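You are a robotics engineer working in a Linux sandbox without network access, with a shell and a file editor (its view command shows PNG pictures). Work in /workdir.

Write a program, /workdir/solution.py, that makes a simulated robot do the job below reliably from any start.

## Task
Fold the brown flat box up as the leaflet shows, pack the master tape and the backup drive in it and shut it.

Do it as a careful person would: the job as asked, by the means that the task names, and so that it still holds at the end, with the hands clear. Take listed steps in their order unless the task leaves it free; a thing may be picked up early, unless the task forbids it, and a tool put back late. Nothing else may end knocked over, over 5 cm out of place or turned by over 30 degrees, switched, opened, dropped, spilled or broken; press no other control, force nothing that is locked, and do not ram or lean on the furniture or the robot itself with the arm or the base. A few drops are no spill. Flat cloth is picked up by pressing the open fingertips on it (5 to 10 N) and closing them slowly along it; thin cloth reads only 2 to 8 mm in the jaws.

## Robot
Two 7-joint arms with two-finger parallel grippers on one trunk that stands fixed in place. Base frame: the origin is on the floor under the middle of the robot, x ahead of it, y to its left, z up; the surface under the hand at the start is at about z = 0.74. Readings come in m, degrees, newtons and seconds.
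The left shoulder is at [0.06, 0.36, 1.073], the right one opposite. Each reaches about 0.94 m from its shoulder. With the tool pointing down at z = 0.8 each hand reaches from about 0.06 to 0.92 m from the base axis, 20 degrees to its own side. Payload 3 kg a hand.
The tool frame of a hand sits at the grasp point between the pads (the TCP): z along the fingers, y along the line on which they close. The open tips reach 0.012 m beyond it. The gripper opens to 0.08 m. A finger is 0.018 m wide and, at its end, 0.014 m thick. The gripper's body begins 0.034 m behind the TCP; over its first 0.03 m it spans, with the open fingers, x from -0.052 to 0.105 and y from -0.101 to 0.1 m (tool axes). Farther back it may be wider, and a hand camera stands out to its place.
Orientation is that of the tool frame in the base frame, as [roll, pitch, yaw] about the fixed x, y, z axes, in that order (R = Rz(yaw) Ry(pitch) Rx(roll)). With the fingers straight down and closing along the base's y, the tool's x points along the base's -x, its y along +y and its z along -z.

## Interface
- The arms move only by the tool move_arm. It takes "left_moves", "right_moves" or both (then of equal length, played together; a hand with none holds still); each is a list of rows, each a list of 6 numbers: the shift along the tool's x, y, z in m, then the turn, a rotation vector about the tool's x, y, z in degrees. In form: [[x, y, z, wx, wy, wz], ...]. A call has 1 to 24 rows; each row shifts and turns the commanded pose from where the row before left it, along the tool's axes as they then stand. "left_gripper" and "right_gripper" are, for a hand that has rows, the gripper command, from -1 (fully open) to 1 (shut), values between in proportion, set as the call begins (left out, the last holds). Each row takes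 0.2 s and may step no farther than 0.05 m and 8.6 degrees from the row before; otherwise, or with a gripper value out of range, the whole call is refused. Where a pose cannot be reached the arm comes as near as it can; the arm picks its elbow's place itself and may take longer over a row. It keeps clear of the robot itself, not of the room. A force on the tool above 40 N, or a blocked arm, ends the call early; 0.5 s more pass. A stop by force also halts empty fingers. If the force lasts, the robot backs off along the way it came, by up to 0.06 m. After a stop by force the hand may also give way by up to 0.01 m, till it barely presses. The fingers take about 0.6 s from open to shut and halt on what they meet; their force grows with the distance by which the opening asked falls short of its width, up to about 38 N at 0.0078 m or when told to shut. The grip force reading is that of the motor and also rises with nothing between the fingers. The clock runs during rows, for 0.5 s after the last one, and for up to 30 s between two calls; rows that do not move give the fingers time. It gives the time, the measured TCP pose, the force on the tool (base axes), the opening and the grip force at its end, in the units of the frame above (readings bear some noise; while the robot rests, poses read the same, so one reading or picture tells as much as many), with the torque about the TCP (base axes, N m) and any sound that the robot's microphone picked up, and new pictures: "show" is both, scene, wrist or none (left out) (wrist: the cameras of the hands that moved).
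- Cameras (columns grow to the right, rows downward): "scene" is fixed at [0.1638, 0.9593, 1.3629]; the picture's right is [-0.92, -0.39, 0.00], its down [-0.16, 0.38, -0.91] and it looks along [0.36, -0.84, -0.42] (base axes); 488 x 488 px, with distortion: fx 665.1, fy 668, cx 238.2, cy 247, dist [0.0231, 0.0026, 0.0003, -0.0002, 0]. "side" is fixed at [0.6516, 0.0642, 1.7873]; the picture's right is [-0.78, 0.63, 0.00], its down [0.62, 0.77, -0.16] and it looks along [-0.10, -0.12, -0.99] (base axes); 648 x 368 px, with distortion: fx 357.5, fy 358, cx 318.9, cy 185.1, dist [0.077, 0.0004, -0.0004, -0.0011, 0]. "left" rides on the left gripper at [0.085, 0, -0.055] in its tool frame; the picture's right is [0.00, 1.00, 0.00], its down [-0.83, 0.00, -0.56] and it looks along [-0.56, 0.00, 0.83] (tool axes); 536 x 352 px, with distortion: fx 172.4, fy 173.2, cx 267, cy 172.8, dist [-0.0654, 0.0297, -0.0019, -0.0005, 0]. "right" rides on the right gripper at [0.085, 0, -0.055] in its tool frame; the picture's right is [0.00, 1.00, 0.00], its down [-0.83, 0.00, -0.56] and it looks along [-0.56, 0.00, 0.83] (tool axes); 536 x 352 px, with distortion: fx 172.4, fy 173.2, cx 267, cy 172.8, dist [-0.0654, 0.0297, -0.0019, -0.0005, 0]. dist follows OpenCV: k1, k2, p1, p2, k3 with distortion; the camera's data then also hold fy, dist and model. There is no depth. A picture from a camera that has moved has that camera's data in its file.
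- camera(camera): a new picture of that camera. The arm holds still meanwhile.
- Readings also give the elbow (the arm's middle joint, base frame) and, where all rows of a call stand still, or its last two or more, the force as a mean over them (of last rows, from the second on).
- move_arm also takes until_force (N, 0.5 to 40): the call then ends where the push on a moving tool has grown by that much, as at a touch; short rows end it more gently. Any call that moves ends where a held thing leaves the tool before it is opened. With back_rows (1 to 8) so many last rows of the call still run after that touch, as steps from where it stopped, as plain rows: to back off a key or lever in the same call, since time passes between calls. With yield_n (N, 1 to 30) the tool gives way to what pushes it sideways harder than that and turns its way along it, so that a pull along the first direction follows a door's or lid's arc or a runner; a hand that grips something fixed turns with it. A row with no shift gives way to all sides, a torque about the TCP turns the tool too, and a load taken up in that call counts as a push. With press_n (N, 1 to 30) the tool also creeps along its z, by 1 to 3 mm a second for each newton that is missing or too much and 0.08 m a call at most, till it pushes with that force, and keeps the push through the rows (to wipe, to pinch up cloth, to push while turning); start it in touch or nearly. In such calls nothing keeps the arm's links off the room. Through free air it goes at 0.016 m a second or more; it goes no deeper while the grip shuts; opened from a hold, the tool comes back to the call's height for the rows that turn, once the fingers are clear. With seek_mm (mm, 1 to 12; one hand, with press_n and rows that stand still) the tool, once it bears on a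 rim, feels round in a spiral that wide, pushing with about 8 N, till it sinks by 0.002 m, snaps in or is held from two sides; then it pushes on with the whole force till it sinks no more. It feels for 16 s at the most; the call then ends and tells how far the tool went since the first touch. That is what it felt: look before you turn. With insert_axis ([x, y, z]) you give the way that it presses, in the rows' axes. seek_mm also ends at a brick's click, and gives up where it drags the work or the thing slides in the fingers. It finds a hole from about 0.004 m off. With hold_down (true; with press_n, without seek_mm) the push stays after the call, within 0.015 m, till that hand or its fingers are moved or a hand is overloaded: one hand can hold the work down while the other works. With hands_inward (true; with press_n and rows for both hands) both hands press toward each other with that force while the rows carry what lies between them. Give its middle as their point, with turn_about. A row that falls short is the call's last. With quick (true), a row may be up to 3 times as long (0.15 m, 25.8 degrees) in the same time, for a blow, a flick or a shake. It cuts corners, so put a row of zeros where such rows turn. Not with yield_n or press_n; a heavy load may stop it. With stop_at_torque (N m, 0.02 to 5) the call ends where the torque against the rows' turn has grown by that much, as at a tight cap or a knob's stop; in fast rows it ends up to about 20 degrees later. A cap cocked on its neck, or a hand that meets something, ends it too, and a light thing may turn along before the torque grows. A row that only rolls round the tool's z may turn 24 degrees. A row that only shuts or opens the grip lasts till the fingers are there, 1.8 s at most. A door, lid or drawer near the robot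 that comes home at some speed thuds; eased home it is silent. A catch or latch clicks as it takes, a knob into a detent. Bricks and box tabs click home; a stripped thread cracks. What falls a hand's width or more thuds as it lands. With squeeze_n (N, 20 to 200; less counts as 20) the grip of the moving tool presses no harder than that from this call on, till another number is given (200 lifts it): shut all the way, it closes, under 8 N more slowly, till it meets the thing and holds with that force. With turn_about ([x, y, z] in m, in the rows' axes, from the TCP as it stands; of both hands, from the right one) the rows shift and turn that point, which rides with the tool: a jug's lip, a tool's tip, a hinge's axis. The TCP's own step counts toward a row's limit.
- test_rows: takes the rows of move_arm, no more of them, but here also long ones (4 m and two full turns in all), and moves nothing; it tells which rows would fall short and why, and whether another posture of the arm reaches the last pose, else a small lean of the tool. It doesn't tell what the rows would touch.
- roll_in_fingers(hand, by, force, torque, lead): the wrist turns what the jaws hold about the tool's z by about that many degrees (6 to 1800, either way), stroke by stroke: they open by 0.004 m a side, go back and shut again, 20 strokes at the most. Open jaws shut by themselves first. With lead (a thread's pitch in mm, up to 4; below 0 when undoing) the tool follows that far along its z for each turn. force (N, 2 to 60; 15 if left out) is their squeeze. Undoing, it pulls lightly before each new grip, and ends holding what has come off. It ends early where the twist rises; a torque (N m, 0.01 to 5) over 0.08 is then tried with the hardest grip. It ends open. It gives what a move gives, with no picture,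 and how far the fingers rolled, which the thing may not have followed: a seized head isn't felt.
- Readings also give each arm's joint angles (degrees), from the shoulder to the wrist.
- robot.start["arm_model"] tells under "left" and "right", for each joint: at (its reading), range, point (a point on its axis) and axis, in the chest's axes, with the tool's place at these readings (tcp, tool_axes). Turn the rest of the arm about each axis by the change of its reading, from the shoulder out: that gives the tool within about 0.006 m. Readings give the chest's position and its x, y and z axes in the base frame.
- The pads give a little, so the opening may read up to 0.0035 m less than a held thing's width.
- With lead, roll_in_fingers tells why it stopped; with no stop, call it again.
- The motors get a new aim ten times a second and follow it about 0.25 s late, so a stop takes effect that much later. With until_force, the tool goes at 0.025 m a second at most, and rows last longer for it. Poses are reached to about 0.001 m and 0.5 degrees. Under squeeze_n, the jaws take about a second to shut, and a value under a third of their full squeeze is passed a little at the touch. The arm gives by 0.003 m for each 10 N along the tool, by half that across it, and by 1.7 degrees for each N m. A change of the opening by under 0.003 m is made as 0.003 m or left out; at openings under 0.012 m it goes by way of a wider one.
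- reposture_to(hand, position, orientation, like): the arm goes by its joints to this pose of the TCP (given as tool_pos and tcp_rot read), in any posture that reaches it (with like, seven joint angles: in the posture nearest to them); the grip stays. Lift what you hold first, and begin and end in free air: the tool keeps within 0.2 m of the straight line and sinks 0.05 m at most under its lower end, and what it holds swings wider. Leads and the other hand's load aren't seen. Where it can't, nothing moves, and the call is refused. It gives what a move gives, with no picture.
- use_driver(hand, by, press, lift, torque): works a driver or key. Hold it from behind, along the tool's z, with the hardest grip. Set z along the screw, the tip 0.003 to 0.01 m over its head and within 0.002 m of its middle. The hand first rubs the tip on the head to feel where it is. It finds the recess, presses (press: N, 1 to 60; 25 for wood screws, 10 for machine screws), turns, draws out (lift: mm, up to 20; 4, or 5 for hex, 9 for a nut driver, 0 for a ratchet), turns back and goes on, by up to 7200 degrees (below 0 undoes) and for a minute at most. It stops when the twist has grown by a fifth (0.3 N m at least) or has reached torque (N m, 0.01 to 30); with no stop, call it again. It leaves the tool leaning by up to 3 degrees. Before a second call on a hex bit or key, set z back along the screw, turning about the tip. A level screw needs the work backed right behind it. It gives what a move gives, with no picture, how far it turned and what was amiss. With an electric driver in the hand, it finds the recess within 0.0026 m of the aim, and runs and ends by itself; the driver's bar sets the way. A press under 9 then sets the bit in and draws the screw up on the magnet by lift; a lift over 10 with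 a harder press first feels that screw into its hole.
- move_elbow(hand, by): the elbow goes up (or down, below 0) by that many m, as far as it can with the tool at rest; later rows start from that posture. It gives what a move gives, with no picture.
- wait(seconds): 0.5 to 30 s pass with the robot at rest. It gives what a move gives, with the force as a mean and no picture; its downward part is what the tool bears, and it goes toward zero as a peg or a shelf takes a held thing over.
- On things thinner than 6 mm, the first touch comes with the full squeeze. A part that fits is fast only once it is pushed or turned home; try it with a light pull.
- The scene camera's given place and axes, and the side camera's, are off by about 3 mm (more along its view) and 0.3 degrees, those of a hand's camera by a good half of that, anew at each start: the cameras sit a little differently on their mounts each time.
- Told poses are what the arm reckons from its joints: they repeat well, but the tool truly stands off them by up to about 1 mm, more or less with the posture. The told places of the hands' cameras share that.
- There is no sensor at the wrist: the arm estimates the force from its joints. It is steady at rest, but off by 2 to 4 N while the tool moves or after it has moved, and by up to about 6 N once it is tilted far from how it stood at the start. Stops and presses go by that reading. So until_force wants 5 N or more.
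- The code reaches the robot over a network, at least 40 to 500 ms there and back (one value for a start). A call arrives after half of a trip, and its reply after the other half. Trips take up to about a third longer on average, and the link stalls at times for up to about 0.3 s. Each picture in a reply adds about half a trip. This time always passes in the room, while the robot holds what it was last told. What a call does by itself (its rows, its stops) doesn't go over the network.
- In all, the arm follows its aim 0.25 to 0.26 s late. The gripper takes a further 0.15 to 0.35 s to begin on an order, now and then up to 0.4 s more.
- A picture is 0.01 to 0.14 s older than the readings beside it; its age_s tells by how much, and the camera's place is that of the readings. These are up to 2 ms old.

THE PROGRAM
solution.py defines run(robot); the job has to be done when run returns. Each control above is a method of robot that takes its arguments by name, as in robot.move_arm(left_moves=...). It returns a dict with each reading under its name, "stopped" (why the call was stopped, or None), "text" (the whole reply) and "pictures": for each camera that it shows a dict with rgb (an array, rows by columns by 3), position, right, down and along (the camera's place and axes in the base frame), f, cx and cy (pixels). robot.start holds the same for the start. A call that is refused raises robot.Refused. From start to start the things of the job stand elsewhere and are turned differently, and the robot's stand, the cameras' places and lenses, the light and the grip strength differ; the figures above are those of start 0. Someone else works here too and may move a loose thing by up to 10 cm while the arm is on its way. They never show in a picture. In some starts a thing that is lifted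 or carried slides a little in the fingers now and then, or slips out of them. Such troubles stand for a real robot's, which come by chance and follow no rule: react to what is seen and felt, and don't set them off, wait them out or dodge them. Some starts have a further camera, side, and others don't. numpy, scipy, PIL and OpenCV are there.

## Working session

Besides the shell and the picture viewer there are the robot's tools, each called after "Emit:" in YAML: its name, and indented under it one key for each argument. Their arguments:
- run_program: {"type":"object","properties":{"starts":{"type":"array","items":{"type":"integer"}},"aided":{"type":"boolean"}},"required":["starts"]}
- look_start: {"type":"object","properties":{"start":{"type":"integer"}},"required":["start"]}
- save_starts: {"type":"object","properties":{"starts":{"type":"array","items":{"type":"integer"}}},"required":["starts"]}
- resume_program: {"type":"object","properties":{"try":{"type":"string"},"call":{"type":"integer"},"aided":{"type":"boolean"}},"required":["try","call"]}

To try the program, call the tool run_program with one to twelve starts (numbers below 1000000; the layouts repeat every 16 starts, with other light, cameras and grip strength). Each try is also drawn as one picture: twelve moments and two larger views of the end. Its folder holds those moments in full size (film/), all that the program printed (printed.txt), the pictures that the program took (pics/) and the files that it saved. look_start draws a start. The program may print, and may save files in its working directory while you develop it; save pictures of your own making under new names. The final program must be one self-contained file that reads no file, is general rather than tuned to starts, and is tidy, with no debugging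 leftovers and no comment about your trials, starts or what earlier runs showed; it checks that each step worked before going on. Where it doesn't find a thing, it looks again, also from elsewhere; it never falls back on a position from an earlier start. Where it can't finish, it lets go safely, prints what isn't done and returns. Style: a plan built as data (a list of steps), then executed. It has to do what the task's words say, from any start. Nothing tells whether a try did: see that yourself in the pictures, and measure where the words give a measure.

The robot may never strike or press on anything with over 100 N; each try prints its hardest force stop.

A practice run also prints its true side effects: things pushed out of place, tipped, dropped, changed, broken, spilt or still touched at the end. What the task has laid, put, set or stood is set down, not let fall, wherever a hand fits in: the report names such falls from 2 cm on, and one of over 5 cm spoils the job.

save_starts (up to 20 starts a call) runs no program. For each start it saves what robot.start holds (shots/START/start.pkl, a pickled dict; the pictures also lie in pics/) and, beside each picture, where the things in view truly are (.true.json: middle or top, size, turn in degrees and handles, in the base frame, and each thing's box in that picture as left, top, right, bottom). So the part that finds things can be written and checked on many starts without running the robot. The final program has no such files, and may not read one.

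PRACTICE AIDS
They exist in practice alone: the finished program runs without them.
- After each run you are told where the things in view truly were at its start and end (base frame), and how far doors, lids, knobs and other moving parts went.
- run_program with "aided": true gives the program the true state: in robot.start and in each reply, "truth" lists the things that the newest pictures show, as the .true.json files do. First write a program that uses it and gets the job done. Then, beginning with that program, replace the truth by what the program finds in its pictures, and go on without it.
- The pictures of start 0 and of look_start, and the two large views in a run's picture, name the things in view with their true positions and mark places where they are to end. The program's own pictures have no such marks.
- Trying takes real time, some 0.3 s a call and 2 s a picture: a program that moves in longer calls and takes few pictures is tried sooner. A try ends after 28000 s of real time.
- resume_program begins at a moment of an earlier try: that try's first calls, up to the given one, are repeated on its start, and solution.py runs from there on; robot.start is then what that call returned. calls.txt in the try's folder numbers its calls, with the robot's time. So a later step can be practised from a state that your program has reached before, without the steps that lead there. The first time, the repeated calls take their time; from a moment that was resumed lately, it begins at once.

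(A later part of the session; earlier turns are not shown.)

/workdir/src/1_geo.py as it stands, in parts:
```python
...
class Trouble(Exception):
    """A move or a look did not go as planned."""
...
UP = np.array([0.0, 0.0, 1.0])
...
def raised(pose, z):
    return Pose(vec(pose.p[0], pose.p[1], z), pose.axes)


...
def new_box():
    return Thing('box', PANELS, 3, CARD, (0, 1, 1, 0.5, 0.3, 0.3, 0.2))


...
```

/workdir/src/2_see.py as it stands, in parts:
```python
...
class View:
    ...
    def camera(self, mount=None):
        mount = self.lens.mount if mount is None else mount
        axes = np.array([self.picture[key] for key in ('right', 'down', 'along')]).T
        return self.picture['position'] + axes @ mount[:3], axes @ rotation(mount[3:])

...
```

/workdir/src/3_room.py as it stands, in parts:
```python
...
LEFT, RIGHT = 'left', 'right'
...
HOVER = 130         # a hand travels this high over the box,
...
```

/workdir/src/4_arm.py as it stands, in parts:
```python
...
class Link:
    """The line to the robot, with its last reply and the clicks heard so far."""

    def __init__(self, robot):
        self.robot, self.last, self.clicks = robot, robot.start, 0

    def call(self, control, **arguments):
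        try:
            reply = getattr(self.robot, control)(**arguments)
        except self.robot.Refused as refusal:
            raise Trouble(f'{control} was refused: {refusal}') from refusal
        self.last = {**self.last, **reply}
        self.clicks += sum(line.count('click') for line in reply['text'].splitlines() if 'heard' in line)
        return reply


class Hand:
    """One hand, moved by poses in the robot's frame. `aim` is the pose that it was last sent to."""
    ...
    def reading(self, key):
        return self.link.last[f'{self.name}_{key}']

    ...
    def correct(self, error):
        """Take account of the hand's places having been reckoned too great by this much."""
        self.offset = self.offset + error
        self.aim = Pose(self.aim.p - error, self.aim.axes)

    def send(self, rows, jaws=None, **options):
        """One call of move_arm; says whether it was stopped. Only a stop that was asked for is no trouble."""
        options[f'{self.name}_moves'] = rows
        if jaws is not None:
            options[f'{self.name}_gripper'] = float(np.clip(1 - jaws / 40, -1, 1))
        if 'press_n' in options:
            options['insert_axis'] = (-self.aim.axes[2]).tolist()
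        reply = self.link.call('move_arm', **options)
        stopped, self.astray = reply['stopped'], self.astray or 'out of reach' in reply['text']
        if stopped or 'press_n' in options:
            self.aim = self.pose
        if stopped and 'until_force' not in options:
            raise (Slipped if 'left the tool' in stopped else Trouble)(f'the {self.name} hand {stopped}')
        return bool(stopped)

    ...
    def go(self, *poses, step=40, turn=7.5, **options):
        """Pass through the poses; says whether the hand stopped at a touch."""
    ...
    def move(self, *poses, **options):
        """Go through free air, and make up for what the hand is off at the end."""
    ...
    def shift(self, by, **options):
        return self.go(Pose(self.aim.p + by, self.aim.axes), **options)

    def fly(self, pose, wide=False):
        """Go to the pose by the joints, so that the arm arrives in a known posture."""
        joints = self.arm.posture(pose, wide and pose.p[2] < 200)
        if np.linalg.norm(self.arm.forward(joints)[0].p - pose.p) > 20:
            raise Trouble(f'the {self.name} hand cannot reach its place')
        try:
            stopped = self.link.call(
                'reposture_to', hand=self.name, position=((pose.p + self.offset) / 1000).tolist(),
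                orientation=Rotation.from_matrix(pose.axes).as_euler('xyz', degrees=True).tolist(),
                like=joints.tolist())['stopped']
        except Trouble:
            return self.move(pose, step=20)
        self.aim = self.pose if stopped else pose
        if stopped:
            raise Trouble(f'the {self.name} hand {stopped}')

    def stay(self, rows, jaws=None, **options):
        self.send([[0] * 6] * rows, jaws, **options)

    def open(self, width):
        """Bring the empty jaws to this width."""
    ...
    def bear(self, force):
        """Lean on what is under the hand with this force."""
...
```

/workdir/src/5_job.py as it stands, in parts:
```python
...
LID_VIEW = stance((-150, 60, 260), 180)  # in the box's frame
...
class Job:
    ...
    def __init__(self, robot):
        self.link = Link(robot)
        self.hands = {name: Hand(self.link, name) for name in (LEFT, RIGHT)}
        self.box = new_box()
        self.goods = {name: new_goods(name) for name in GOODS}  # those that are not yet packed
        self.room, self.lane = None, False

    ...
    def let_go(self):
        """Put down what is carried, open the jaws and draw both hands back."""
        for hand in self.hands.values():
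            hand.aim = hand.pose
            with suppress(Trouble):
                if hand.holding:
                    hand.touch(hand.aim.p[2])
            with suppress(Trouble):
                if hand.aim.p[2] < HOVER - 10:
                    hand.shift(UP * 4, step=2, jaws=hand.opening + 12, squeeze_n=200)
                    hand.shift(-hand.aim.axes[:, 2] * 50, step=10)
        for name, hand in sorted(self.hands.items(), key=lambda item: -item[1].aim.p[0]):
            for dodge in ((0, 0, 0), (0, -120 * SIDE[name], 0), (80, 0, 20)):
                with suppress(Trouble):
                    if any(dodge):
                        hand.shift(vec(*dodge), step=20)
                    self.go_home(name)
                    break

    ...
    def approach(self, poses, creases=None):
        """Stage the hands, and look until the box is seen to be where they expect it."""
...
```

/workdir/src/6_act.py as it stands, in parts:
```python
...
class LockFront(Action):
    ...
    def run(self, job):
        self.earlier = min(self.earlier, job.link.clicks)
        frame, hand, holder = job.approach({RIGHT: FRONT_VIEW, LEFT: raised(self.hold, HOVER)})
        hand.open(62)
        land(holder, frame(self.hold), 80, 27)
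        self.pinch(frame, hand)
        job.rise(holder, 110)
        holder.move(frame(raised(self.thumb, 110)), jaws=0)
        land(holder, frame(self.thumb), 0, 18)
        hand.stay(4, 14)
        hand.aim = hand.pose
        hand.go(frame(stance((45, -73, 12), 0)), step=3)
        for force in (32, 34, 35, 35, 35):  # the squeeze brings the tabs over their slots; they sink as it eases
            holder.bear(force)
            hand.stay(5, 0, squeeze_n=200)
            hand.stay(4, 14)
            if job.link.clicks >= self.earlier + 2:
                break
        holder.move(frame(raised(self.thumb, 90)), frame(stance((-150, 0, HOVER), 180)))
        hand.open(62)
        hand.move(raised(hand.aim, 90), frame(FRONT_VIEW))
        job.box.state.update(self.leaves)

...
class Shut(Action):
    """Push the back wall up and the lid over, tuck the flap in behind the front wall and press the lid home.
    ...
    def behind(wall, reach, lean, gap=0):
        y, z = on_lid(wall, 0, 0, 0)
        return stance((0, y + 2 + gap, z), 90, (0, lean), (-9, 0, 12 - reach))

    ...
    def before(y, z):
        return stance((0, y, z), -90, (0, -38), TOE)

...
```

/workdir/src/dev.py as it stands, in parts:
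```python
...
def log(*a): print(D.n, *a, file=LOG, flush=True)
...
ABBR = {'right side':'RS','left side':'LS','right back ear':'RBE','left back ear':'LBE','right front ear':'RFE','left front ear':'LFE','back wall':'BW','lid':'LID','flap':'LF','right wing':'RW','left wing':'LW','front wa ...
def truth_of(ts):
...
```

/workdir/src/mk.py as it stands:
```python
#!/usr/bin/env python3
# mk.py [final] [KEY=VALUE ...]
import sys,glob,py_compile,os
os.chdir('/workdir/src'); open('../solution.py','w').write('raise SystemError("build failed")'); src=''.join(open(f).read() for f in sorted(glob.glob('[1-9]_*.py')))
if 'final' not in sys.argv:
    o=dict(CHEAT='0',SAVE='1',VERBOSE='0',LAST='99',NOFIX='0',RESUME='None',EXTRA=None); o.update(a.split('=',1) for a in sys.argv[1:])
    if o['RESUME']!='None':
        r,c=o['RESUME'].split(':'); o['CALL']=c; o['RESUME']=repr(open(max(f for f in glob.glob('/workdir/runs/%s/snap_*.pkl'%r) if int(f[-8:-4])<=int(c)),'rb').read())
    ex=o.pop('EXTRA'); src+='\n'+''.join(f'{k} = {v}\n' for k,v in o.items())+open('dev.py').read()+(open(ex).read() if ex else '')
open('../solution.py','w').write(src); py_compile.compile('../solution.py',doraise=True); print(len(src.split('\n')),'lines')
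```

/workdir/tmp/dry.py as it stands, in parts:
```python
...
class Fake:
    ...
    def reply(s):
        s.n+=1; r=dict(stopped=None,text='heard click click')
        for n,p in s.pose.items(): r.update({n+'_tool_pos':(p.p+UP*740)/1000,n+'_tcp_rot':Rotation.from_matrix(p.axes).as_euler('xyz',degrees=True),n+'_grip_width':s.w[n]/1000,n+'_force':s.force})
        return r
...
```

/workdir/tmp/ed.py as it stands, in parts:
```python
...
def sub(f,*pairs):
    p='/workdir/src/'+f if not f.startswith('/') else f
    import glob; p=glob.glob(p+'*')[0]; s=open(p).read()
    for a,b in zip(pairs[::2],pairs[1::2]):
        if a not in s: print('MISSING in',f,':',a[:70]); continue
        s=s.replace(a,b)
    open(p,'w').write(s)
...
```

```bash
cd /workdir/tmp; cat > e.py <<'E'
from ed import *
sub('4_', '''    """The line to the robot, with its last reply and the clicks heard so far."""

    def __init__(self, robot):
        self.robot, self.last, self.clicks = robot, robot.start, 0
''', '''    """The line to the robot, with its last reply and the clicks heard so far."""

    def __init__(self, robot):
        self.robot, self.last, self.clicks = robot, robot.start, 0
        self.hands = {name: Hand(self, name) for name in (LEFT, RIGHT)}
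''', '''        self.clicks += sum(line.count('click') for line in reply['text'].splitlines() if 'heard' in line)
''', '''        self.clicks += sum(line.count('click') for line in reply['text'].splitlines() if 'heard' in line)
        if reply.get('stopped'):  # a stop halts both arms where they are
            for hand in self.hands.values():
                hand.aim = hand.pose
''', '''        if stopped or 'press_n' in options:
            self.aim = self.pose
''', '''        if 'press_n' in options:
            self.aim = self.pose
''', '''        self.aim = self.pose if stopped else pose
        if stopped:
            raise Trouble(f'the {self.name} hand {stopped}')
''', '''        if stopped:
            raise Trouble(f'the {self.name} hand {stopped}')
        self.aim = pose
''')
sub('5_', '''        self.hands = {name: Hand(self.link, name) for name in (LEFT, RIGHT)}
        self.box = new_box()
''', '''        self.hands, self.box = self.link.hands, new_box()
''', '''                    hand.shift(UP * 4, step=2, jaws=hand.opening + 12, squeeze_n=200)
''', '''                    jaws = max(hand.opening + 12, 62) if hand.opening > 0.8 else 0
                    hand.shift(UP * 4, step=0.8, jaws=jaws, squeeze_n=200)
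                    hand.aim = hand.pose
''')
sub('6_', '''        for force in (32, 34, 35, 35, 35):  # the squeeze brings the tabs over their slots; they sink as it eases
            holder.bear(force)
            hand.stay(5, 0, squeeze_n=200)
            hand.stay(4, 14)
''', '''        for force in (30, 33, 34, 35, 35):  # the squeeze brings the tabs over their slots; they sink as it eases
            with suppress(Trouble):
                holder.bear(force)
                hand.stay(5, 0, squeeze_n=200)
            with suppress(Trouble):
                hand.stay(4, 14)
''')
E
python e.py; cat ed.py; cd ..; grep -h -B1 -A6 'STOP' runs/116_start166/log.txt | head -20 | cut -c1-200; grep -h 'STOP' runs/11[46]_*/log.txt | cut -c1-140 | head -30
```

```text
import sys
def sub(f,*pairs):
    p='/workdir/src/'+f if not f.startswith('/') else f
    import glob; p=glob.glob(p+'*')[0]; s=open(p).read()
    for a,b in zip(pairs[::2],pairs[1::2]):
        if a not in s: print('MISSING in',f,':',a[:70]); continue
        s=s.replace(a,b)
    open(p,'w').write(s)
def between(f,a,b,new):
    import glob; p=glob.glob(('' if f[0]=='/' else '/workdir/src/')+f+'*')[0]; s=open(p).read(); i=s.index(a); j=s.index(b,i) if b else len(s)
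    open(p,'w').write(s[:i]+new+s[j:])
78   see box 1 [502. -24. -88.] q0.88 err [ 0.3  0.3 -0.1]  
86   STOP in row 6 (left hand): the force on the tool passed its limit at 40 N (the readings are from after the stop); the commanded pose is now the mea
86 ##   the left hand stopped in row 6 (left hand): the force on the tool passed its limit at 40 [176s]
100   see box 2 [499. -25. -88.] q0.74 err [-4.3 -0.2 -0.2]  LS 0/0 
105   see box 1 [503. -25. -88.] q0.81 err [0.4 0.2 0.1]  LS 5/0 
105   -> NOT OK
105 ## fold up the left side [212s]
111   see box 1 [503. -23. -88.] q0.87 err [-0.3  2.2 -0.1]  
--
309   see box 1 [538. -18. -85.] q0.87 err [-0.5  0.6  0.2]  
338   STOP in row 2 (left hand): the force on the tool passed its limit at 40 N (the readings are from after the stop); the commanded pose is now the mea
338 ##   the right hand stopped in row 2 (left hand): the force on the tool passed its limit at 4 [692s]
345   STOP (right hand): the force on the tool passed its limit at 43 N (the readings are from after the stop); the commanded pose is now the measured on
356   see box 2 [525. -55. -87.] q0.90 err [ 0.9  1.5 -0.4]  FW 50/52 WT 31/36 
361   see box 1 [523. -54. -87.] q0.94 err [-1.2  1.9 -0.1]  FW 52/52 WT 34/36 
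361   -> NOT OK
361 ## lock the inner wall in its slots [735s]
365   see box 1 [523. -55. -87.] q0.89 err [-1.3  0.9 -0.1]  
383   STOP in row 1 (right hand): the held thing left the tool; the commanded pose is now the measured one
396   STOP in row 1 (left hand): the force on the tool passed its limit at 40 N (the readings are from after the stop); the commanded pose is now the mea
312   STOP in row 4 (right hand): the held thing left the tool; the commanded pose is now the measured one
313   STOP in row 5 (right hand): the held thing left the tool; the commanded pose is now the measured one
77   STOP in row 9 (right hand): the force on the tool passed its limit at 40 N (the readings are from after the stop); the commanded pose i
121   STOP in row 5 (right hand): the force on the tool passed its limit at 40 N (the readings are from after the stop); the commanded pose 
152   STOP in row 8 (right hand): the force on the tool passed its limit at 40 N (the readings are from after the stop); the commanded pose 
130   STOP in row 3 (right hand): the force on the tool passed its limit at 40 N (the readings are from after the stop); the commanded pose 
118   STOP in row 3 (left hand): the force on the tool passed its limit at 40 N (the readings are from after the stop); the commanded pose i
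395   STOP in row 2 (right hand): the force on the tool passed its limit at 40 N (the readings are from after the stop); the commanded pose 
37   STOP in row 11 (left hand): the held thing left the tool; the commanded pose is now the measured one
76   STOP in row 10 (right hand): the force on the tool passed its limit at 40 N (the readings are from after the stop); the commanded pose 
117   STOP in row 5 (right hand): the force on the tool passed its limit at 40 N (the readings are from after the stop); the commanded pose 
156   STOP in row 6 (right hand): the force on the tool passed its limit at 40 N (the readings are from after the stop); the commanded pose 
395   STOP in row 6 (right hand): the force on the tool passed its limit at 40 N (the readings are from after the stop); the commanded pose 
254   STOP in row 6 (right hand): the force on the tool passed its limit at 40 N (the readings are from after the stop); the commanded pose 
258   STOP in row 20 (right hand): the force on the tool passed its limit at 40 N (the readings are from after the stop); the commanded pose
346   STOP in row 5 (right hand): the force on the tool passed its limit at 48 N (the readings are from after the stop); the commanded pose 
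410   STOP in row 3 (right hand): the force on the tool passed its limit at 46 N (the readings are from after the stop); the commanded pose 
450   STOP in row 3 (right hand): the force on the tool passed its limit at 40 N (the readings are from after the stop); the commanded pose 
36   STOP in row 8 (left hand): the held thing left the tool; the commanded pose is now the measured one
86   STOP in row 6 (left hand): the force on the tool passed its limit at 40 N (the readings are from after the stop); the commanded pose is
338   STOP in row 2 (left hand): the force on the tool passed its limit at 40 N (the readings are from after the stop); the commanded pose i
345   STOP (right hand): the force on the tool passed its limit at 43 N (the readings are from after the stop); the commanded pose is now th
383   STOP in row 1 (right hand): the held thing left the tool; the commanded pose is now the measured one
396   STOP in row 1 (left hand): the force on the tool passed its limit at 40 N (the readings are from after the stop); the commanded pose i
425   STOP (right hand): the held thing left the tool; the commanded pose is now the measured one
497   STOP in row 3 (right hand): the held thing left the tool; the commanded pose is now the measured one
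39   STOP in row 11 (left hand): the held thing left the tool; the commanded pose is now the measured one
375   STOP in row 3 (right hand): the held thing left the tool; the commanded pose is now the measured one
331   STOP in row 3 (right hand): the force on the tool passed its limit at 40 N (the readings are from after the stop); the commanded pose 
346   STOP in row 1 (left hand): the force on the tool passed its limit at 40 N (the readings are from after the stop); the commanded pose i
```

```bash
cd /workdir/src; cat > z.py <<'E'

def pk(job, tag):
    r = job.link.robot.camera(camera='scene')
    T = truth_of(r.get('truth', [])).get('box', {})
    if T: log('  peek', tag, *['%s=%.0f' % (ABBR[k], T[k]) for k in ('back wall', 'lid', 'flap', 'left wing', 'right wing', 'left back ear', 'right back ear', 'left side', 'right side') if k in T], 's=%.1f' % (T['back wall']+T['lid']), '%d %d' % (T['x'], T['y']),
      'L', (job.box.frame.axes.T@job.hands[LEFT].reading('force'))[1:], 'R', (job.box.frame.axes.T@job.hands[RIGHT].reading('force'))[1:])
    cv2.imwrite('pk_%s.png' % tag, np.asarray(r['pictures']['scene']['rgb'])[..., ::-1])
def shut_run(self, job):
    job.approach({LEFT: LID_VIEW})
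    wall = job.box.state['back wall']
    start = self.start(wall, job.box.state['lid'])
    frame, stop, hand = job.approach({RIGHT: raised(self.before(-110, 80), HOVER), LEFT: raised(start, 240)})
    stop.open(60)
    hand.open(0)
    stop.move(frame(self.before(-90, 80)), frame(self.before(-90, 30)))
    stop.go(frame(self.before(-78.5, 30)), step=4)
    hand.move(frame(raised(start, 240)), frame(start), step=25)
    hand.go(frame(self.behind(wall, 10, 28, 10)), step=15); pk(job, 'a')
    path = ((wall + 5, 10, 28), (58, 10, 26), (70, 12, 20), (85, 15, 5, -1), (90, 20, 0, -2), (90, 26, -7.5, -2.5), (90, 32, -15, -3))
    for i, a in enumerate(path):
        hand.go(frame(self.behind(*a)), step=5, turn=3)
        if i > 2: pk(job, 'b%d' % i)
    stop.go(frame(self.before(-96, 30)), frame(self.before(-96, 72)), step=10); pk(job, 'c')
    cv2.imwrite('pk_right.png', np.asarray(job.link.robot.camera(camera='right')['pictures']['right']['rgb'])[..., ::-1])
    for i, a in enumerate(((-82, 72), (-76, 67.5), (-69, 63.5), (-62.5, 62.5))):
        stop.go(frame(self.before(*a)), step=3); pk(job, 'd%d' % i)
    hand.go(frame(self.behind(90, 35.5, -19.5, -3)), step=2, turn=1); pk(job, 'e')
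    stop.go(frame(self.before(-85, 66)), frame(self.before(-110, 80)), step=6); pk(job, 'f')
    hand.go(frame(self.behind(90, 40.5, -26.3, -3)), step=2, turn=1.5); pk(job, 'g')
    hand.go(*[frame(self.behind(*a)) for a in ((90, 35, -19, -3), (90, 30, -12, 6), (90, 20, 0, 30))], step=4); pk(job, 'h')
    raise Halt
Shut.run = shut_run
E
ls ../runs/116_start172/snap_06*; ./mk.py RESUME=116_start172:601 EXTRA=z.py NOFIX=1; sed -n 598,604p ../runs/116_start172/calls.txt
```

```text
../runs/116_start172/snap_0601.pkl
../runs/116_start172/snap_0625.pkl
../runs/116_start172/snap_0646.pkl
../runs/116_start172/snap_0666.pkl
../runs/116_start172/snap_0686.pkl
1900 lines
598 1170.8 s reposture_to
599 1171.8 s move_arm
600 1173.6 s move_arm
601 1173.6 s camera
602 1174.2 s camera
603 1176.8 s reposture_to
604 1182.2 s reposture_to
```

Emit:
resume_program:
  try: "116_start172"
  call: 601
  aided: true

```text
start 172: the program ran to its end; ended at 1221 s after 43 calls; force stops 2, the hardest at 40 N; side effects: none; picture: runs/117_start172/film.png
truly, at the start (base frame, m): brown flat box middle [0.426, -0.099, 0.741], turned -68.0 degrees; master tape middle [0.457, 0.114, 0.748], turned -167.0 degrees; brown flat box inside top [0.427, -0.099, 0.743], turned -68.0 degrees; backup drive middle [0.639, 0.129, 0.749], turned 164.0 degrees; white strip knob middle [0.528, 0.228, 0.749], turned -65.0 degrees; yellow key cap middle [0.528, 0.176, 0.747], turned -78.0 degrees; green strip knob middle [0.528, 0.28, 0.749], turned -45.0 degrees; orange fader cap middle [0.468, 0.228, 0.748], turned -105.0 degrees; brown strip knob middle [0.468, 0.176, 0.749], turned -80.0 degrees; red key cap middle [0.468, 0.28, 0.747], turned -78.0 degrees; brown flat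 box left lid wing middle [0.568, 0.066, 0.741], turned to 0.0 degrees (shut 90.0, open 0.0); brown flat box right back ear middle [0.557, -0.162, 0.741], turned to 0.0 degrees (shut 90.0, open 0.0); purple strip knob middle [0.408, 0.228, 0.749], turned -110.0 degrees; brown flat box right side middle [0.467, -0.199, 0.741], turned to 0.0 degrees (shut 90.0, open 0.0); brown strip knob middle [0.408, 0.28, 0.749], turned -125.0 degrees; brown flat box left back ear middle [0.475, 0.038, 0.741], turned to 0.0 degrees (shut 90.0, open 0.0)
truly, at the end (base frame, m): brown flat box middle [0.505, -0.036, 0.741], turned -45.0 degrees; master tape middle [0.474, -0.008, 0.751], turned 46.0 degrees; brown flat box inside top [0.507, -0.035, 0.743], turned -45.0 degrees; backup drive middle [0.536, -0.066, 0.752], turned -130.0 degrees; brown flat box back wall middle [0.56, 0.019, 0.763], turned to 88.4 degrees (shut 90.0, open 0.0); brown flat box wall top middle [0.453, -0.088, 0.785], turned to 79.6 degrees (shut 90.0, open 0.0); brown flat box front wall middle [0.451, -0.09, 0.763], turned to 89.4 degrees (shut 90.0, open 0.0); brown flat box inner wall middle [0.456, -0.085, 0.765], turned to 99.3 degrees (shut 90.0, open 0.0); brown flat box lid flap middle [0.459, -0.082, 0.765], turned to 87.4 degrees (shut 90.0, open 0.0); brown flat box right back ear middle [0.601, -0.028, 0.763], turned to 89.4 degrees (shut 90.0, open 0.0); brown flat box left back ear middle [0.513, 0.06, 0.763], turned to 89.4 degrees (shut 90.0, open 0.0); brown flat box left front ear middle [0.411, -0.046, 0.763], turned to 89.5 degrees (shut 90.0, open 0.0); brown flat box right front ear middle [0.496, -0.13, 0.763], turned to 89.5 degrees (shut 90.0, open 0.0); brown flat box lid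 middle [0.51, -0.031, 0.783], turned to 92.4 degrees (shut 90.0, open 0.0); brown flat box right lid wing middle [0.565, -0.09, 0.767], turned to 95.2 degrees (shut 90.0, open 0.0); yellow key cap middle [0.528, 0.176, 0.747], turned -78.0 degrees
truly, parts that move: brown flat box left lid wing turns from 90 (shut) to 0 (open) degrees: 0 at the start, -0.1 to 172 on the way, 91 at the end; brown flat box right back ear turns from 90 (shut) to 0 (open) degrees: 0 at the start, -78.9 to 158.9 on the way, 89.4 at the end; brown flat box right side turns from 90 (shut) to 0 (open) degrees: 0 at the start, -0.1 to 161.5 on the way, 89.7 at the end; brown flat box left back ear turns from 90 (shut) to 0 (open) degrees: 0 at the start, -78.9 to 161.1 on the way, 89.4 at the end; brown flat box right lid wing turns from 90 (shut) to 0 (open) degrees: 0 at the start, -0.1 to 172 on the way, 95.2 at the end; brown flat box back wall turns from 90 (shut) to 0 (open) degrees: -0 at the start, -0.2 to 90.6 on the way, 88.4 at the end; brown flat box right front ear turns from 90 (shut) to 0 (open) degrees: -0 at the start, -78.8 to 158.1 on the way, 89.5 at the end; brown flat box lid turns from 90 (shut) to 0 (open) degrees: 0 at the start, -0.1 to 92.4 on the way, 92.4 at the end
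```

```bash
cd /workdir; ./L; python - <<'E'
import cv2,numpy as np
d='/workdir/runs/117_start172/'
im=[cv2.resize(cv2.imread(d+'pk_%s.png'%t)[200:400,130:330],None,fx=2,fy=2) for t in ('b5','b6','d1','d3','e','f','g','h')]
cv2.imwrite('/workdir/tmp/a.png',np.vstack([np.hstack(im[:4]),np.hstack(im[4:])]))
E
```

```text
== runs/117_start172
601 ## shut the lid [1174s]
602 see box 1 [507 -34 -45] q0.83 err [0.4 0.1 0.2] LID 23/16 LW 99/91 
608 see box 1 [509 -31 -45] q0.87 err [2.5 2.5 0 ] LID 23/16 LW 99/91 WT 89/80 
613 peek a BW=57 LID=20 RW=95 LBE=86 RBE=87 LS=89 RS=90 s=76.8 509 -32 L [0.6 0.8] R [-0.4 -0.8]
617 peek b3 BW=91 LID=36 LW=91 RW=95 LBE=90 RBE=90 RS=90 s=126.5 509 -32 L [0.5 1 ] R [-1.6 -1 ]
618 peek b4 BW=91 LID=47 LF=55 LW=91 RW=95 LBE=90 RBE=90 s=137.6 509 -32 L [0.6 1 ] R [-1.6 -1 ]
619 peek b5 BW=91 LID=59 LF=55 RW=95 LBE=90 RBE=90 RS=90 s=150.0 509 -32 L [0.3 1.8] R [-1.1 -1.1]
620 peek b6 BW=86 LID=67 LF=40 LW=91 RW=95 LBE=89 RBE=89 s=153.3 509 -32 L [5.4 13 ] R [-7 -3.4]
621 peek c BW=91 LID=73 LF=43 RW=95 LBE=90 RBE=90 RS=90 s=163.5 508 -33 L [-1 0.7] R [0.8 -1.7]
622 peek d0 BW=91 LID=73 LF=55 RW=95 LBE=90 RBE=90 RS=90 s=163.6 508 -33 L [-1.2 0.8] R [0.1 -1 ]
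623 peek d1 BW=90 LID=74 LF=71 LW=91 RW=95 LBE=90 RBE=90 s=163.6 508 -33 L [0 0.9] R [-2 -0.4]
624 peek d2 BW=90 LID=74 LF=90 LW=91 RW=95 LBE=90 RBE=90 s=163.9 508 -33 L [0.9 0.8] R [-3 0]
625 peek d3 BW=89 LID=75 LF=106 LW=91 RW=95 LBE=89 RBE=90 s=163.7 508 -33 L [2 0.6] R [-3.3 0.1]
626 peek e BW=87 LID=79 LF=104 LW=91 RW=95 LBE=89 RBE=89 s=166.1 508 -33 L [2.8 8 ] R [-4.1 -2.3]
627 peek f BW=88 LID=79 LF=93 LW=91 RW=95 LBE=89 RBE=89 s=166.9 508 -34 L [0.8 7.4] R [0.9 -2.5]
628 peek g BW=89 LID=91 LF=89 LW=91 RW=95 LBE=90 RBE=90 s=180.7 508 -34 L [-1 8.3] R [0.8 -2.5]
629 peek h BW=88 LID=92 LF=87 RW=95 LBE=89 RBE=89 s=180.8 505 -36 L [-3.3 -1.1] R [0.7 -2.5]
629 halt
629 real 1817s
```

View /workdir/tmp/a.png

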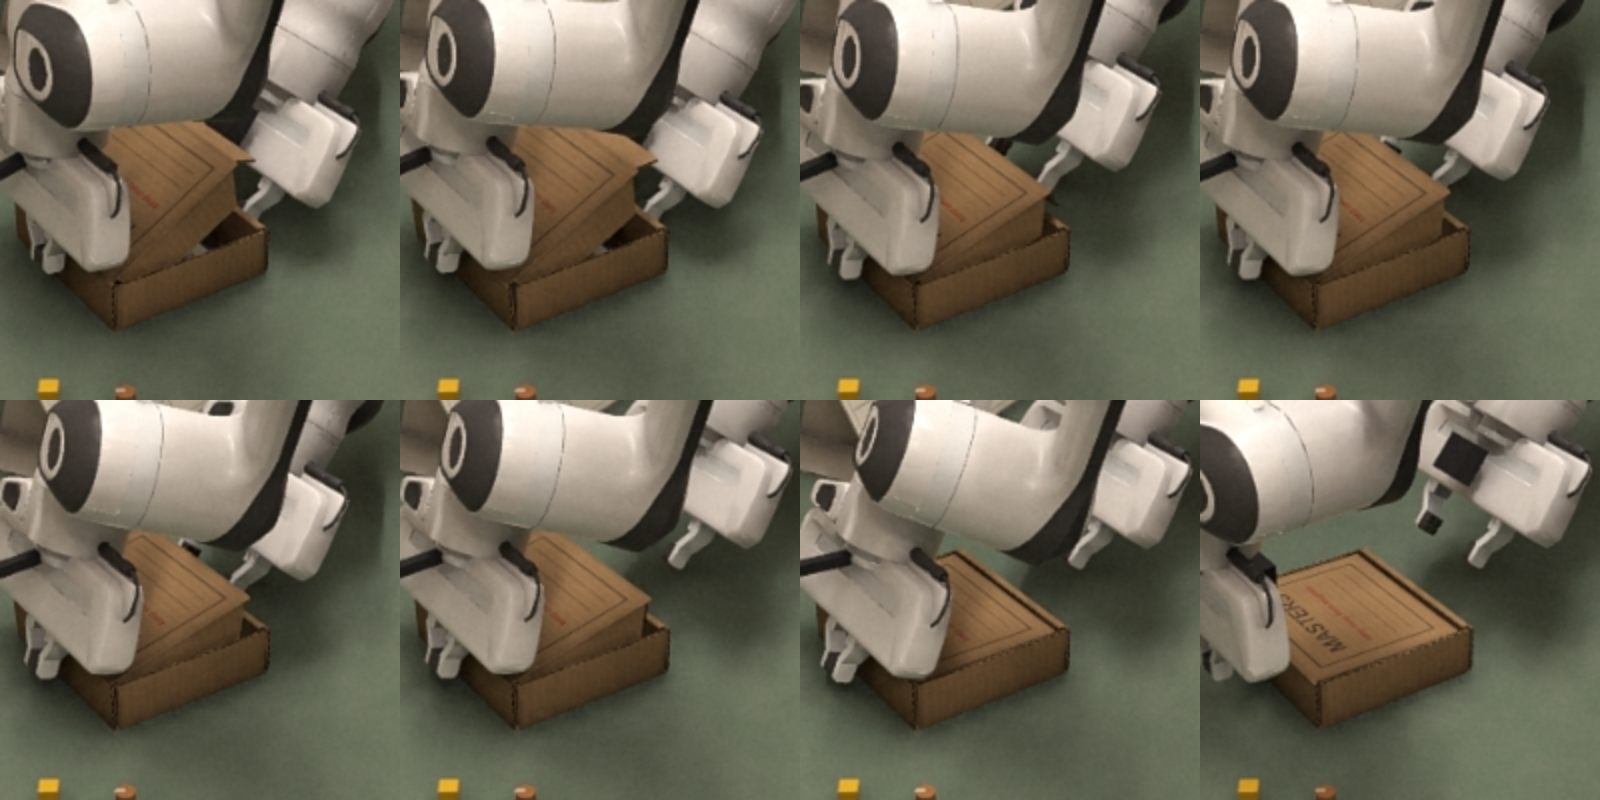

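```bash
cd /workdir/src; cat > z.py <<'E'

def pk(job, tag):
    r = job.link.robot.camera(camera='scene')
    T = truth_of(r.get('truth', [])).get('box', {})
    if T: log('  peek', tag, *['%s=%.0f' % (ABBR[k], T[k]) for k in ('back wall', 'lid', 'flap') if k in T], 's=%.1f' % (T['back wall']+T['lid']), '%d %d' % (T['x'], T['y']),
      'L', (job.box.frame.axes.T@job.hands[LEFT].reading('force'))[1:], 'R', (job.box.frame.axes.T@job.hands[RIGHT].reading('force'))[1:])
    cv2.imwrite('pk_%s.png' % tag, np.asarray(r['pictures']['scene']['rgb'])[..., ::-1])
DY, DZL, DZR = 0, 0, 0
def shut_run(self, job):
    job.approach({LEFT: LID_VIEW})
    wall = job.box.state['back wall']
    start = self.start(wall, job.box.state['lid'])
    frame, stop, hand = job.approach({RIGHT: raised(self.before(-110, 80), HOVER), LEFT: raised(start, 240)})
    frame.origin = frame.origin + frame.axes[:, 1] * DY; hand.correct(UP*DZL); stop.correct(UP*DZR)
    stop.open(60)
    hand.open(0)
    stop.move(frame(self.before(-90, 80)), frame(self.before(-90, 30)))
    stop.go(frame(self.before(-78.5, 30)), step=4)
    hand.move(frame(raised(start, 240)), frame(start), step=25)
    hand.go(frame(self.behind(wall, 10, 28, 10)), step=15)
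    path = ((wall + 5, 10, 28), (58, 10, 26), (70, 12, 20), (85, 15, 5, -1), (90, 20, 0, -2))
    hand.go(*[frame(self.behind(*a)) for a in path if a[0] > wall], step=5, turn=3); pk(job, 'b')
    stop.go(frame(self.before(-100, 30)), frame(self.before(-100, 98)), step=15)
    hand.go(frame(self.behind(90, 32, -15, -3)), step=5, turn=3); pk(job, 'c')
    stop.go(*[frame(self.before(*a)) for a in ((-78, 74), (-70, 68.5), (-63, 67))], step=3); pk(job, 'd')
    hand.go(frame(self.behind(90, 36.5, -21, -3)), step=2, turn=1); pk(job, 'e')
    stop.go(frame(self.before(-64, 59)), step=2); pk(job, 'e2')
    stop.go(frame(self.before(-85, 60)), frame(self.before(-110, 80)), step=6); pk(job, 'f')
    hand.go(frame(self.behind(90, 40.5, -26.3, -3)), step=2, turn=1.5); pk(job, 'g')
    hand.go(*[frame(self.behind(*a)) for a in ((90, 35, -19, -3), (90, 30, -12, 6), (90, 20, 0, 30))], step=4); pk(job, 'h')
    raise Halt
Shut.run = shut_run
E
./mk.py RESUME=116_start172:601 EXTRA=z.py NOFIX=1
```

```text
1900 lines
```

Emit:
resume_program:
  try: "116_start172"
  call: 601
  aided: true

```text
start 172: the program ran to its end; ended at 1218 s after 29 calls; force stops 0; side effects: none; picture: runs/118_start172/film.png
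truly, at the start (base frame, m): brown flat box middle [0.426, -0.099, 0.741], turned -68.0 degrees; master tape middle [0.457, 0.114, 0.748], turned -167.0 degrees; brown flat box inside top [0.427, -0.099, 0.743], turned -68.0 degrees; backup drive middle [0.639, 0.129, 0.749], turned 164.0 degrees; white strip knob middle [0.528, 0.228, 0.749], turned -65.0 degrees; yellow key cap middle [0.528, 0.176, 0.747], turned -78.0 degrees; green strip knob middle [0.528, 0.28, 0.749], turned -45.0 degrees; orange fader cap middle [0.468, 0.228, 0.748], turned -105.0 degrees; brown strip knob middle [0.468, 0.176, 0.749], turned -80.0 degrees; red key cap middle [0.468, 0.28, 0.747], turned -78.0 degrees; brown flat box left lid wing middle [0.568, 0.066, 0.741], turned to 0.0 degrees (shut 90.0, open 0.0); brown flat box right back ear middle [0.557, -0.162, 0.741], turned to 0.0 degrees (shut 90.0, open 0.0); purple strip knob middle [0.408, 0.228, 0.749], turned -110.0 degrees; brown flat box right side middle [0.467, -0.199, 0.741], turned to 0.0 degrees (shut 90.0, open 0.0); brown strip knob middle [0.408, 0.28, 0.749], turned -125.0 degrees; brown flat box left back ear middle [0.475, 0.038, 0.741], turned to 0.0 degrees (shut 90.0, open 0.0)
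truly, at the end (base frame, m): brown flat box middle [0.505, -0.035, 0.741], turned -45.0 degrees; master tape middle [0.474, -0.007, 0.751], turned 46.0 degrees; brown flat box inside top [0.506, -0.034, 0.743], turned -45.0 degrees; backup drive middle [0.536, -0.065, 0.752], turned -130.0 degrees; brown flat box back wall middle [0.56, 0.019, 0.763], turned to 88.4 degrees (shut 90.0, open 0.0); brown flat box wall top middle [0.453, -0.087, 0.785], turned to 79.5 degrees (shut 90.0, open 0.0); brown flat box front wall middle [0.451, -0.09, 0.763], turned to 89.4 degrees (shut 90.0, open 0.0); brown flat box inner wall middle [0.456, -0.085, 0.765], turned to 99.3 degrees (shut 90.0, open 0.0); brown flat box right back ear middle [0.601, -0.027, 0.763], turned to 89.4 degrees (shut 90.0, open 0.0); brown flat box lid flap middle [0.459, -0.082, 0.765], turned to 87.2 degrees (shut 90.0, open 0.0); brown flat box left back ear middle [0.513, 0.061, 0.763], turned to 89.4 degrees (shut 90.0, open 0.0); brown flat box lid middle [0.509, -0.031, 0.783], turned to 92.6 degrees (shut 90.0, open 0.0); brown flat box right lid wing middle [0.565, -0.09, 0.767], turned to 94.8 degrees (shut 90.0, open 0.0); yellow key cap middle [0.528, 0.176, 0.747], turned -78.0 degrees; brown flat box left lid wing middle [0.45, 0.025, 0.767], turned to 91.0 degrees (shut 90.0, open 0.0); brown flat box right side middle [0.566, -0.096, 0.763], turned to 89.7 degrees (shut 90.0, open 0.0)
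truly, parts that move: brown flat box left lid wing turns from 90 (shut) to 0 (open) degrees: 0 at the start, 0 to 91 on the way, 91 at the end; brown flat box right back ear turns from 90 (shut) to 0 (open) degrees: 0 at the start, 0 to 90.1 on the way, 89.4 at the end; brown flat box right side turns from 90 (shut) to 0 (open) degrees: 0 at the start, 0 to 89.7 on the way, 89.7 at the end; brown flat box left back ear turns from 90 (shut) to 0 (open) degrees: 0 at the start, 0 to 90.1 on the way, 89.4 at the end; brown flat box lid flap turns from 90 (shut) to 0 (open) degrees: 55.2 at the start, 55.2 to 101.3 on the way, 87.2 at the end; brown flat box lid turns from 90 (shut) to 0 (open) degrees: 15.5 at the start, 15.4 to 92.6 on the way, 92.6 at the end; brown flat box left side turns from 90 (shut) to 0 (open) degrees: 88.6 at the start, 88.6 to 89 on the way, 89 at the end; brown flat box back wall turns from 90 (shut) to 0 (open) degrees: 32.3 at the start, 32.2 to 90.6 on the way, 88.4 at the end
```

```bash
cd /workdir; G='peek|STOP' ./L
```

```text
== runs/118_start172
614 peek b BW=91 LID=47 LF=55 s=137.3 509 -32 L [0.7 0.4] R [-2.3 -1 ]
616 peek c BW=91 LID=73 LF=55 s=163.7 508 -34 L [-2.4 2.1] R [0.2 -1.3]
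617 peek d BW=89 LID=75 LF=101 s=164.0 507 -33 L [1.3 1.7] R [-4.6 -0.3]
618 peek e BW=86 LID=82 LF=90 s=167.5 508 -33 L [0.8 10.6] R [-5.7 -3.1]
619 peek e2 BW=86 LID=84 LF=90 s=170.3 508 -33 L [2.5 8.5] R [-5.9 0 ]
620 peek f BW=88 LID=82 LF=93 s=170.4 508 -33 L [0.6 7.2] R [1.1 -1.1]
621 peek g BW=89 LID=92 LF=88 s=180.4 508 -33 L [-1.6 5.4] R [1.2 -0.9]
622 peek h BW=88 LID=93 LF=87 s=181.0 505 -35 L [-1.8 -1.4] R [1.4 -0.6]
```

```bash
cd /workdir/src; sed -i 's/^DY, DZL, DZR = .*/DY, DZL, DZR = 2.5, 1.5, -1.5/' z.py; ./mk.py RESUME=116_start172:601 EXTRA=z.py NOFIX=1
```

```text
1900 lines
```

Emit:
resume_program:
  try: "116_start172"
  call: 601
  aided: true

```text
start 172: the program ran to its end; ended at 1218 s after 29 calls; force stops 0; side effects: none; picture: runs/119_start172/film.png
truly, at the start (base frame, m): brown flat box middle [0.426, -0.099, 0.741], turned -68.0 degrees; master tape middle [0.457, 0.114, 0.748], turned -167.0 degrees; brown flat box inside top [0.427, -0.099, 0.743], turned -68.0 degrees; backup drive middle [0.639, 0.129, 0.749], turned 164.0 degrees; white strip knob middle [0.528, 0.228, 0.749], turned -65.0 degrees; yellow key cap middle [0.528, 0.176, 0.747], turned -78.0 degrees; green strip knob middle [0.528, 0.28, 0.749], turned -45.0 degrees; orange fader cap middle [0.468, 0.228, 0.748], turned -105.0 degrees; brown strip knob middle [0.468, 0.176, 0.749], turned -80.0 degrees; red key cap middle [0.468, 0.28, 0.747], turned -78.0 degrees; brown flat box left lid wing middle [0.568, 0.066, 0.741], turned to 0.0 degrees (shut 90.0, open 0.0); brown flat box right back ear middle [0.557, -0.162, 0.741], turned to 0.0 degrees (shut 90.0, open 0.0); purple strip knob middle [0.408, 0.228, 0.749],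 turned -110.0 degrees; brown flat box right side middle [0.467, -0.199, 0.741], turned to 0.0 degrees (shut 90.0, open 0.0); brown strip knob middle [0.408, 0.28, 0.749], turned -125.0 degrees; brown flat box left back ear middle [0.475, 0.038, 0.741], turned to 0.0 degrees (shut 90.0, open 0.0)
truly, at the end (base frame, m): brown flat box middle [0.507, -0.034, 0.741], turned -45.0 degrees; master tape middle [0.475, -0.005, 0.751], turned 46.0 degrees; brown flat box inside top [0.508, -0.032, 0.743], turned -45.0 degrees; backup drive middle [0.538, -0.064, 0.752], turned -130.0 degrees; brown flat box back wall middle [0.561, 0.021, 0.763], turned to 87.9 degrees (shut 90.0, open 0.0); brown flat box wall top middle [0.455, -0.086, 0.785], turned to 79.7 degrees (shut 90.0, open 0.0); brown flat box front wall middle [0.453, -0.088, 0.763], turned to 89.4 degrees (shut 90.0, open 0.0); brown flat box lid flap middle [0.461, -0.08, 0.769], turned to 88.0 degrees (shut 90.0, open 0.0); brown flat box inner wall middle [0.458, -0.083, 0.765], turned to 99.2 degrees (shut 90.0, open 0.0); brown flat box right back ear middle [0.603, -0.025, 0.763], turned to 89.4 degrees (shut 90.0, open 0.0); brown flat box left back ear middle [0.514, 0.063, 0.763], turned to 89.3 degrees (shut 90.0, open 0.0); brown flat box lid middle [0.511, -0.029, 0.785], turned to 91.5 degrees (shut 90.0, open 0.0); brown flat box right lid wing middle [0.566, -0.088, 0.769], turned to 94.7 degrees (shut 90.0, open 0.0); yellow key cap middle [0.528, 0.176, 0.747], turned -78.0 degrees; brown flat box left lid wing middle [0.451, 0.027, 0.769], turned to 91.0 degrees (shut 90.0, open 0.0); brown flat box right side middle [0.568, -0.095, 0.763], turned to 89.7 degrees (shut 90.0, open 0.0)
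truly, parts that move: brown flat box left lid wing turns from 90 (shut) to 0 (open) degrees: 0 at the start, 0 to 91 on the way, 91 at the end; brown flat box right back ear turns from 90 (shut) to 0 (open) degrees: 0 at the start, 0 to 90 on the way, 89.4 at the end; brown flat box right side turns from 90 (shut) to 0 (open) degrees: 0 at the start, 0 to 89.7 on the way, 89.7 at the end; brown flat box left back ear turns from 90 (shut) to 0 (open) degrees: 0 at the start, 0 to 90.1 on the way, 89.3 at the end; brown flat box lid flap turns from 90 (shut) to 0 (open) degrees: 55.2 at the start, 55.2 to 102.9 on the way, 88 at the end; brown flat box lid turns from 90 (shut) to 0 (open) degrees: 15.5 at the start, 15.4 to 91.5 on the way, 91.5 at the end; brown flat box left side turns from 90 (shut) to 0 (open) degrees: 88.6 at the start, 88.6 to 88.9 on the way, 88.9 at the end; brown flat box back wall turns from 90 (shut) to 0 (open) degrees: 32.3 at the start, 32 to 90.6 on the way, 87.9 at the end
```

```bash
cd /workdir; G='peek|STOP' ./L; cd /workdir/src; sed -i 's/^DY, DZL, DZR = .*/DY, DZL, DZR = -4, -1.5, 1/' z.py; ./mk.py RESUME=116_start172:601 EXTRA=z.py NOFIX=1
```

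```text
== runs/119_start172
614 peek b BW=91 LID=45 LF=55 s=135.8 511 -31 L [0.5 0.6] R [-1.6 -0.3]
616 peek c BW=91 LID=71 LF=55 s=161.9 509 -31 L [-2.5 1.7] R [0.6 -1.1]
617 peek d BW=88 LID=74 LF=103 s=162.7 509 -31 L [-0.7 2.6] R [-3 -0.5]
618 peek e BW=86 LID=81 LF=97 s=166.9 510 -31 L [-0.1 8.3] R [-4.4 -3 ]
619 peek e2 BW=86 LID=84 LF=96 s=169.6 510 -31 L [0.8 6.4] R [-4.7 0.1]
620 peek f BW=87 LID=83 LF=92 s=169.8 510 -31 L [-0.5 4.9] R [0.8 -0.8]
621 peek g BW=88 LID=91 LF=88 s=179.0 509 -32 L [-0.9 4.4] R [0.6 -1.1]
622 peek h BW=88 LID=92 LF=88 s=179.4 507 -34 L [-1.6 -1 ] R [0.6 -1 ]
1900 lines
```

Emit:
resume_program:
  try: "116_start172"
  call: 601
  aided: true

```text
start 172: the program ran to its end; ended at 1218 s after 29 calls; force stops 0; side effects: none; picture: runs/120_start172/film.png
truly, at the start (base frame, m): brown flat box middle [0.426, -0.099, 0.741], turned -68.0 degrees; master tape middle [0.457, 0.114, 0.748], turned -167.0 degrees; brown flat box inside top [0.427, -0.099, 0.743], turned -68.0 degrees; backup drive middle [0.639, 0.129, 0.749], turned 164.0 degrees; white strip knob middle [0.528, 0.228, 0.749], turned -65.0 degrees; yellow key cap middle [0.528, 0.176, 0.747], turned -78.0 degrees; green strip knob middle [0.528, 0.28, 0.749], turned -45.0 degrees; orange fader cap middle [0.468, 0.228, 0.748], turned -105.0 degrees; brown strip knob middle [0.468, 0.176, 0.749], turned -80.0 degrees; red key cap middle [0.468, 0.28, 0.747], turned -78.0 degrees; brown flat box left lid wing middle [0.568, 0.066, 0.741], turned to 0.0 degrees (shut 90.0, open 0.0); brown flat box right back ear middle [0.557, -0.162, 0.741], turned to 0.0 degrees (shut 90.0, open 0.0); purple strip knob middle [0.408, 0.228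, 0.749], turned -110.0 degrees; brown flat box right side middle [0.467, -0.199, 0.741], turned to 0.0 degrees (shut 90.0, open 0.0); brown strip knob middle [0.408, 0.28, 0.749], turned -125.0 degrees; brown flat box left back ear middle [0.475, 0.038, 0.741], turned to 0.0 degrees (shut 90.0, open 0.0)
truly, at the end (base frame, m): brown flat box middle [0.503, -0.038, 0.741], turned -45.0 degrees; master tape middle [0.471, -0.01, 0.751], turned 46.0 degrees; brown flat box inside top [0.504, -0.037, 0.743], turned -45.0 degrees; backup drive middle [0.534, -0.068, 0.752], turned -130.0 degrees; brown flat box back wall middle [0.557, 0.016, 0.763], turned to 89.4 degrees (shut 90.0, open 0.0); brown flat box wall top middle [0.451, -0.09, 0.785], turned to 78.8 degrees (shut 90.0, open 0.0); brown flat box front wall middle [0.448, -0.093, 0.763], turned to 89.5 degrees (shut 90.0, open 0.0); brown flat box inner wall middle [0.453, -0.088, 0.765], turned to 100.3 degrees (shut 90.0, open 0.0); brown flat box right back ear middle [0.598, -0.03, 0.763], turned to 89.5 degrees (shut 90.0, open 0.0); brown flat box left back ear middle [0.51, 0.058, 0.763], turned to 89.5 degrees (shut 90.0, open 0.0); brown flat box lid flap middle [0.456, -0.085, 0.761], turned to 86.6 degrees (shut 90.0, open 0.0); brown flat box lid middle [0.506, -0.034, 0.781], turned to 93.3 degrees (shut 90.0, open 0.0); brown flat box right lid wing middle [0.562, -0.093, 0.765], turned to 94.7 degrees (shut 90.0, open 0.0); yellow key cap middle [0.528, 0.176, 0.747], turned -78.0 degrees; brown flat box left lid wing middle [0.447, 0.022, 0.765], turned to 91.0 degrees (shut 90.0, open 0.0); brown flat box right side middle [0.564, -0.099, 0.763], turned to 89.7 degrees (shut 90.0, open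 0.0)
truly, parts that move: brown flat box left lid wing turns from 90 (shut) to 0 (open) degrees: 0 at the start, 0 to 91 on the way, 91 at the end; brown flat box right back ear turns from 90 (shut) to 0 (open) degrees: 0 at the start, 0 to 90.1 on the way, 89.5 at the end; brown flat box right side turns from 90 (shut) to 0 (open) degrees: 0 at the start, 0 to 89.7 on the way, 89.7 at the end; brown flat box left back ear turns from 90 (shut) to 0 (open) degrees: 0 at the start, 0 to 90.1 on the way, 89.5 at the end; brown flat box lid flap turns from 90 (shut) to 0 (open) degrees: 55.2 at the start, 55.2 to 99.8 on the way, 86.6 at the end; brown flat box lid turns from 90 (shut) to 0 (open) degrees: 15.5 at the start, 15.5 to 93.3 on the way, 93.3 at the end; brown flat box left side turns from 90 (shut) to 0 (open) degrees: 88.6 at the start, 88.6 to 89.4 on the way, 89.4 at the end; brown flat box back wall turns from 90 (shut) to 0 (open) degrees: 32.3 at the start, 32.3 to 90.6 on the way, 89.4 at the end
```

```bash
cd /workdir; G='peek|STOP' ./L
```

```text
== runs/120_start172
614 peek b BW=91 LID=47 LF=55 s=137.8 506 -35 L [1.9 0.2] R [-1.5 -1 ]
616 peek c BW=91 LID=74 LF=55 s=164.7 504 -36 L [-3 2.1] R [-0.1 -1.4]
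617 peek d BW=88 LID=77 LF=100 s=165.3 505 -36 L [2.4 1.1] R [-5.2 -0.1]
618 peek e BW=86 LID=83 LF=90 s=169.4 505 -36 L [1.7 9 ] R [-4.3 -1.9]
619 peek e2 BW=86 LID=86 LF=90 s=172.1 505 -36 L [3 7.2] R [-6.2 1 ]
620 peek f BW=89 LID=83 LF=94 s=172.2 505 -36 L [-0.1 6.6] R [1.2 -0.9]
621 peek g BW=90 LID=93 LF=87 s=182.6 505 -36 L [-2 4.8] R [1.2 -0.9]
622 peek h BW=89 LID=93 LF=87 s=182.7 503 -38 L [-1.5 -1.2] R [1.3 -0.9]
```

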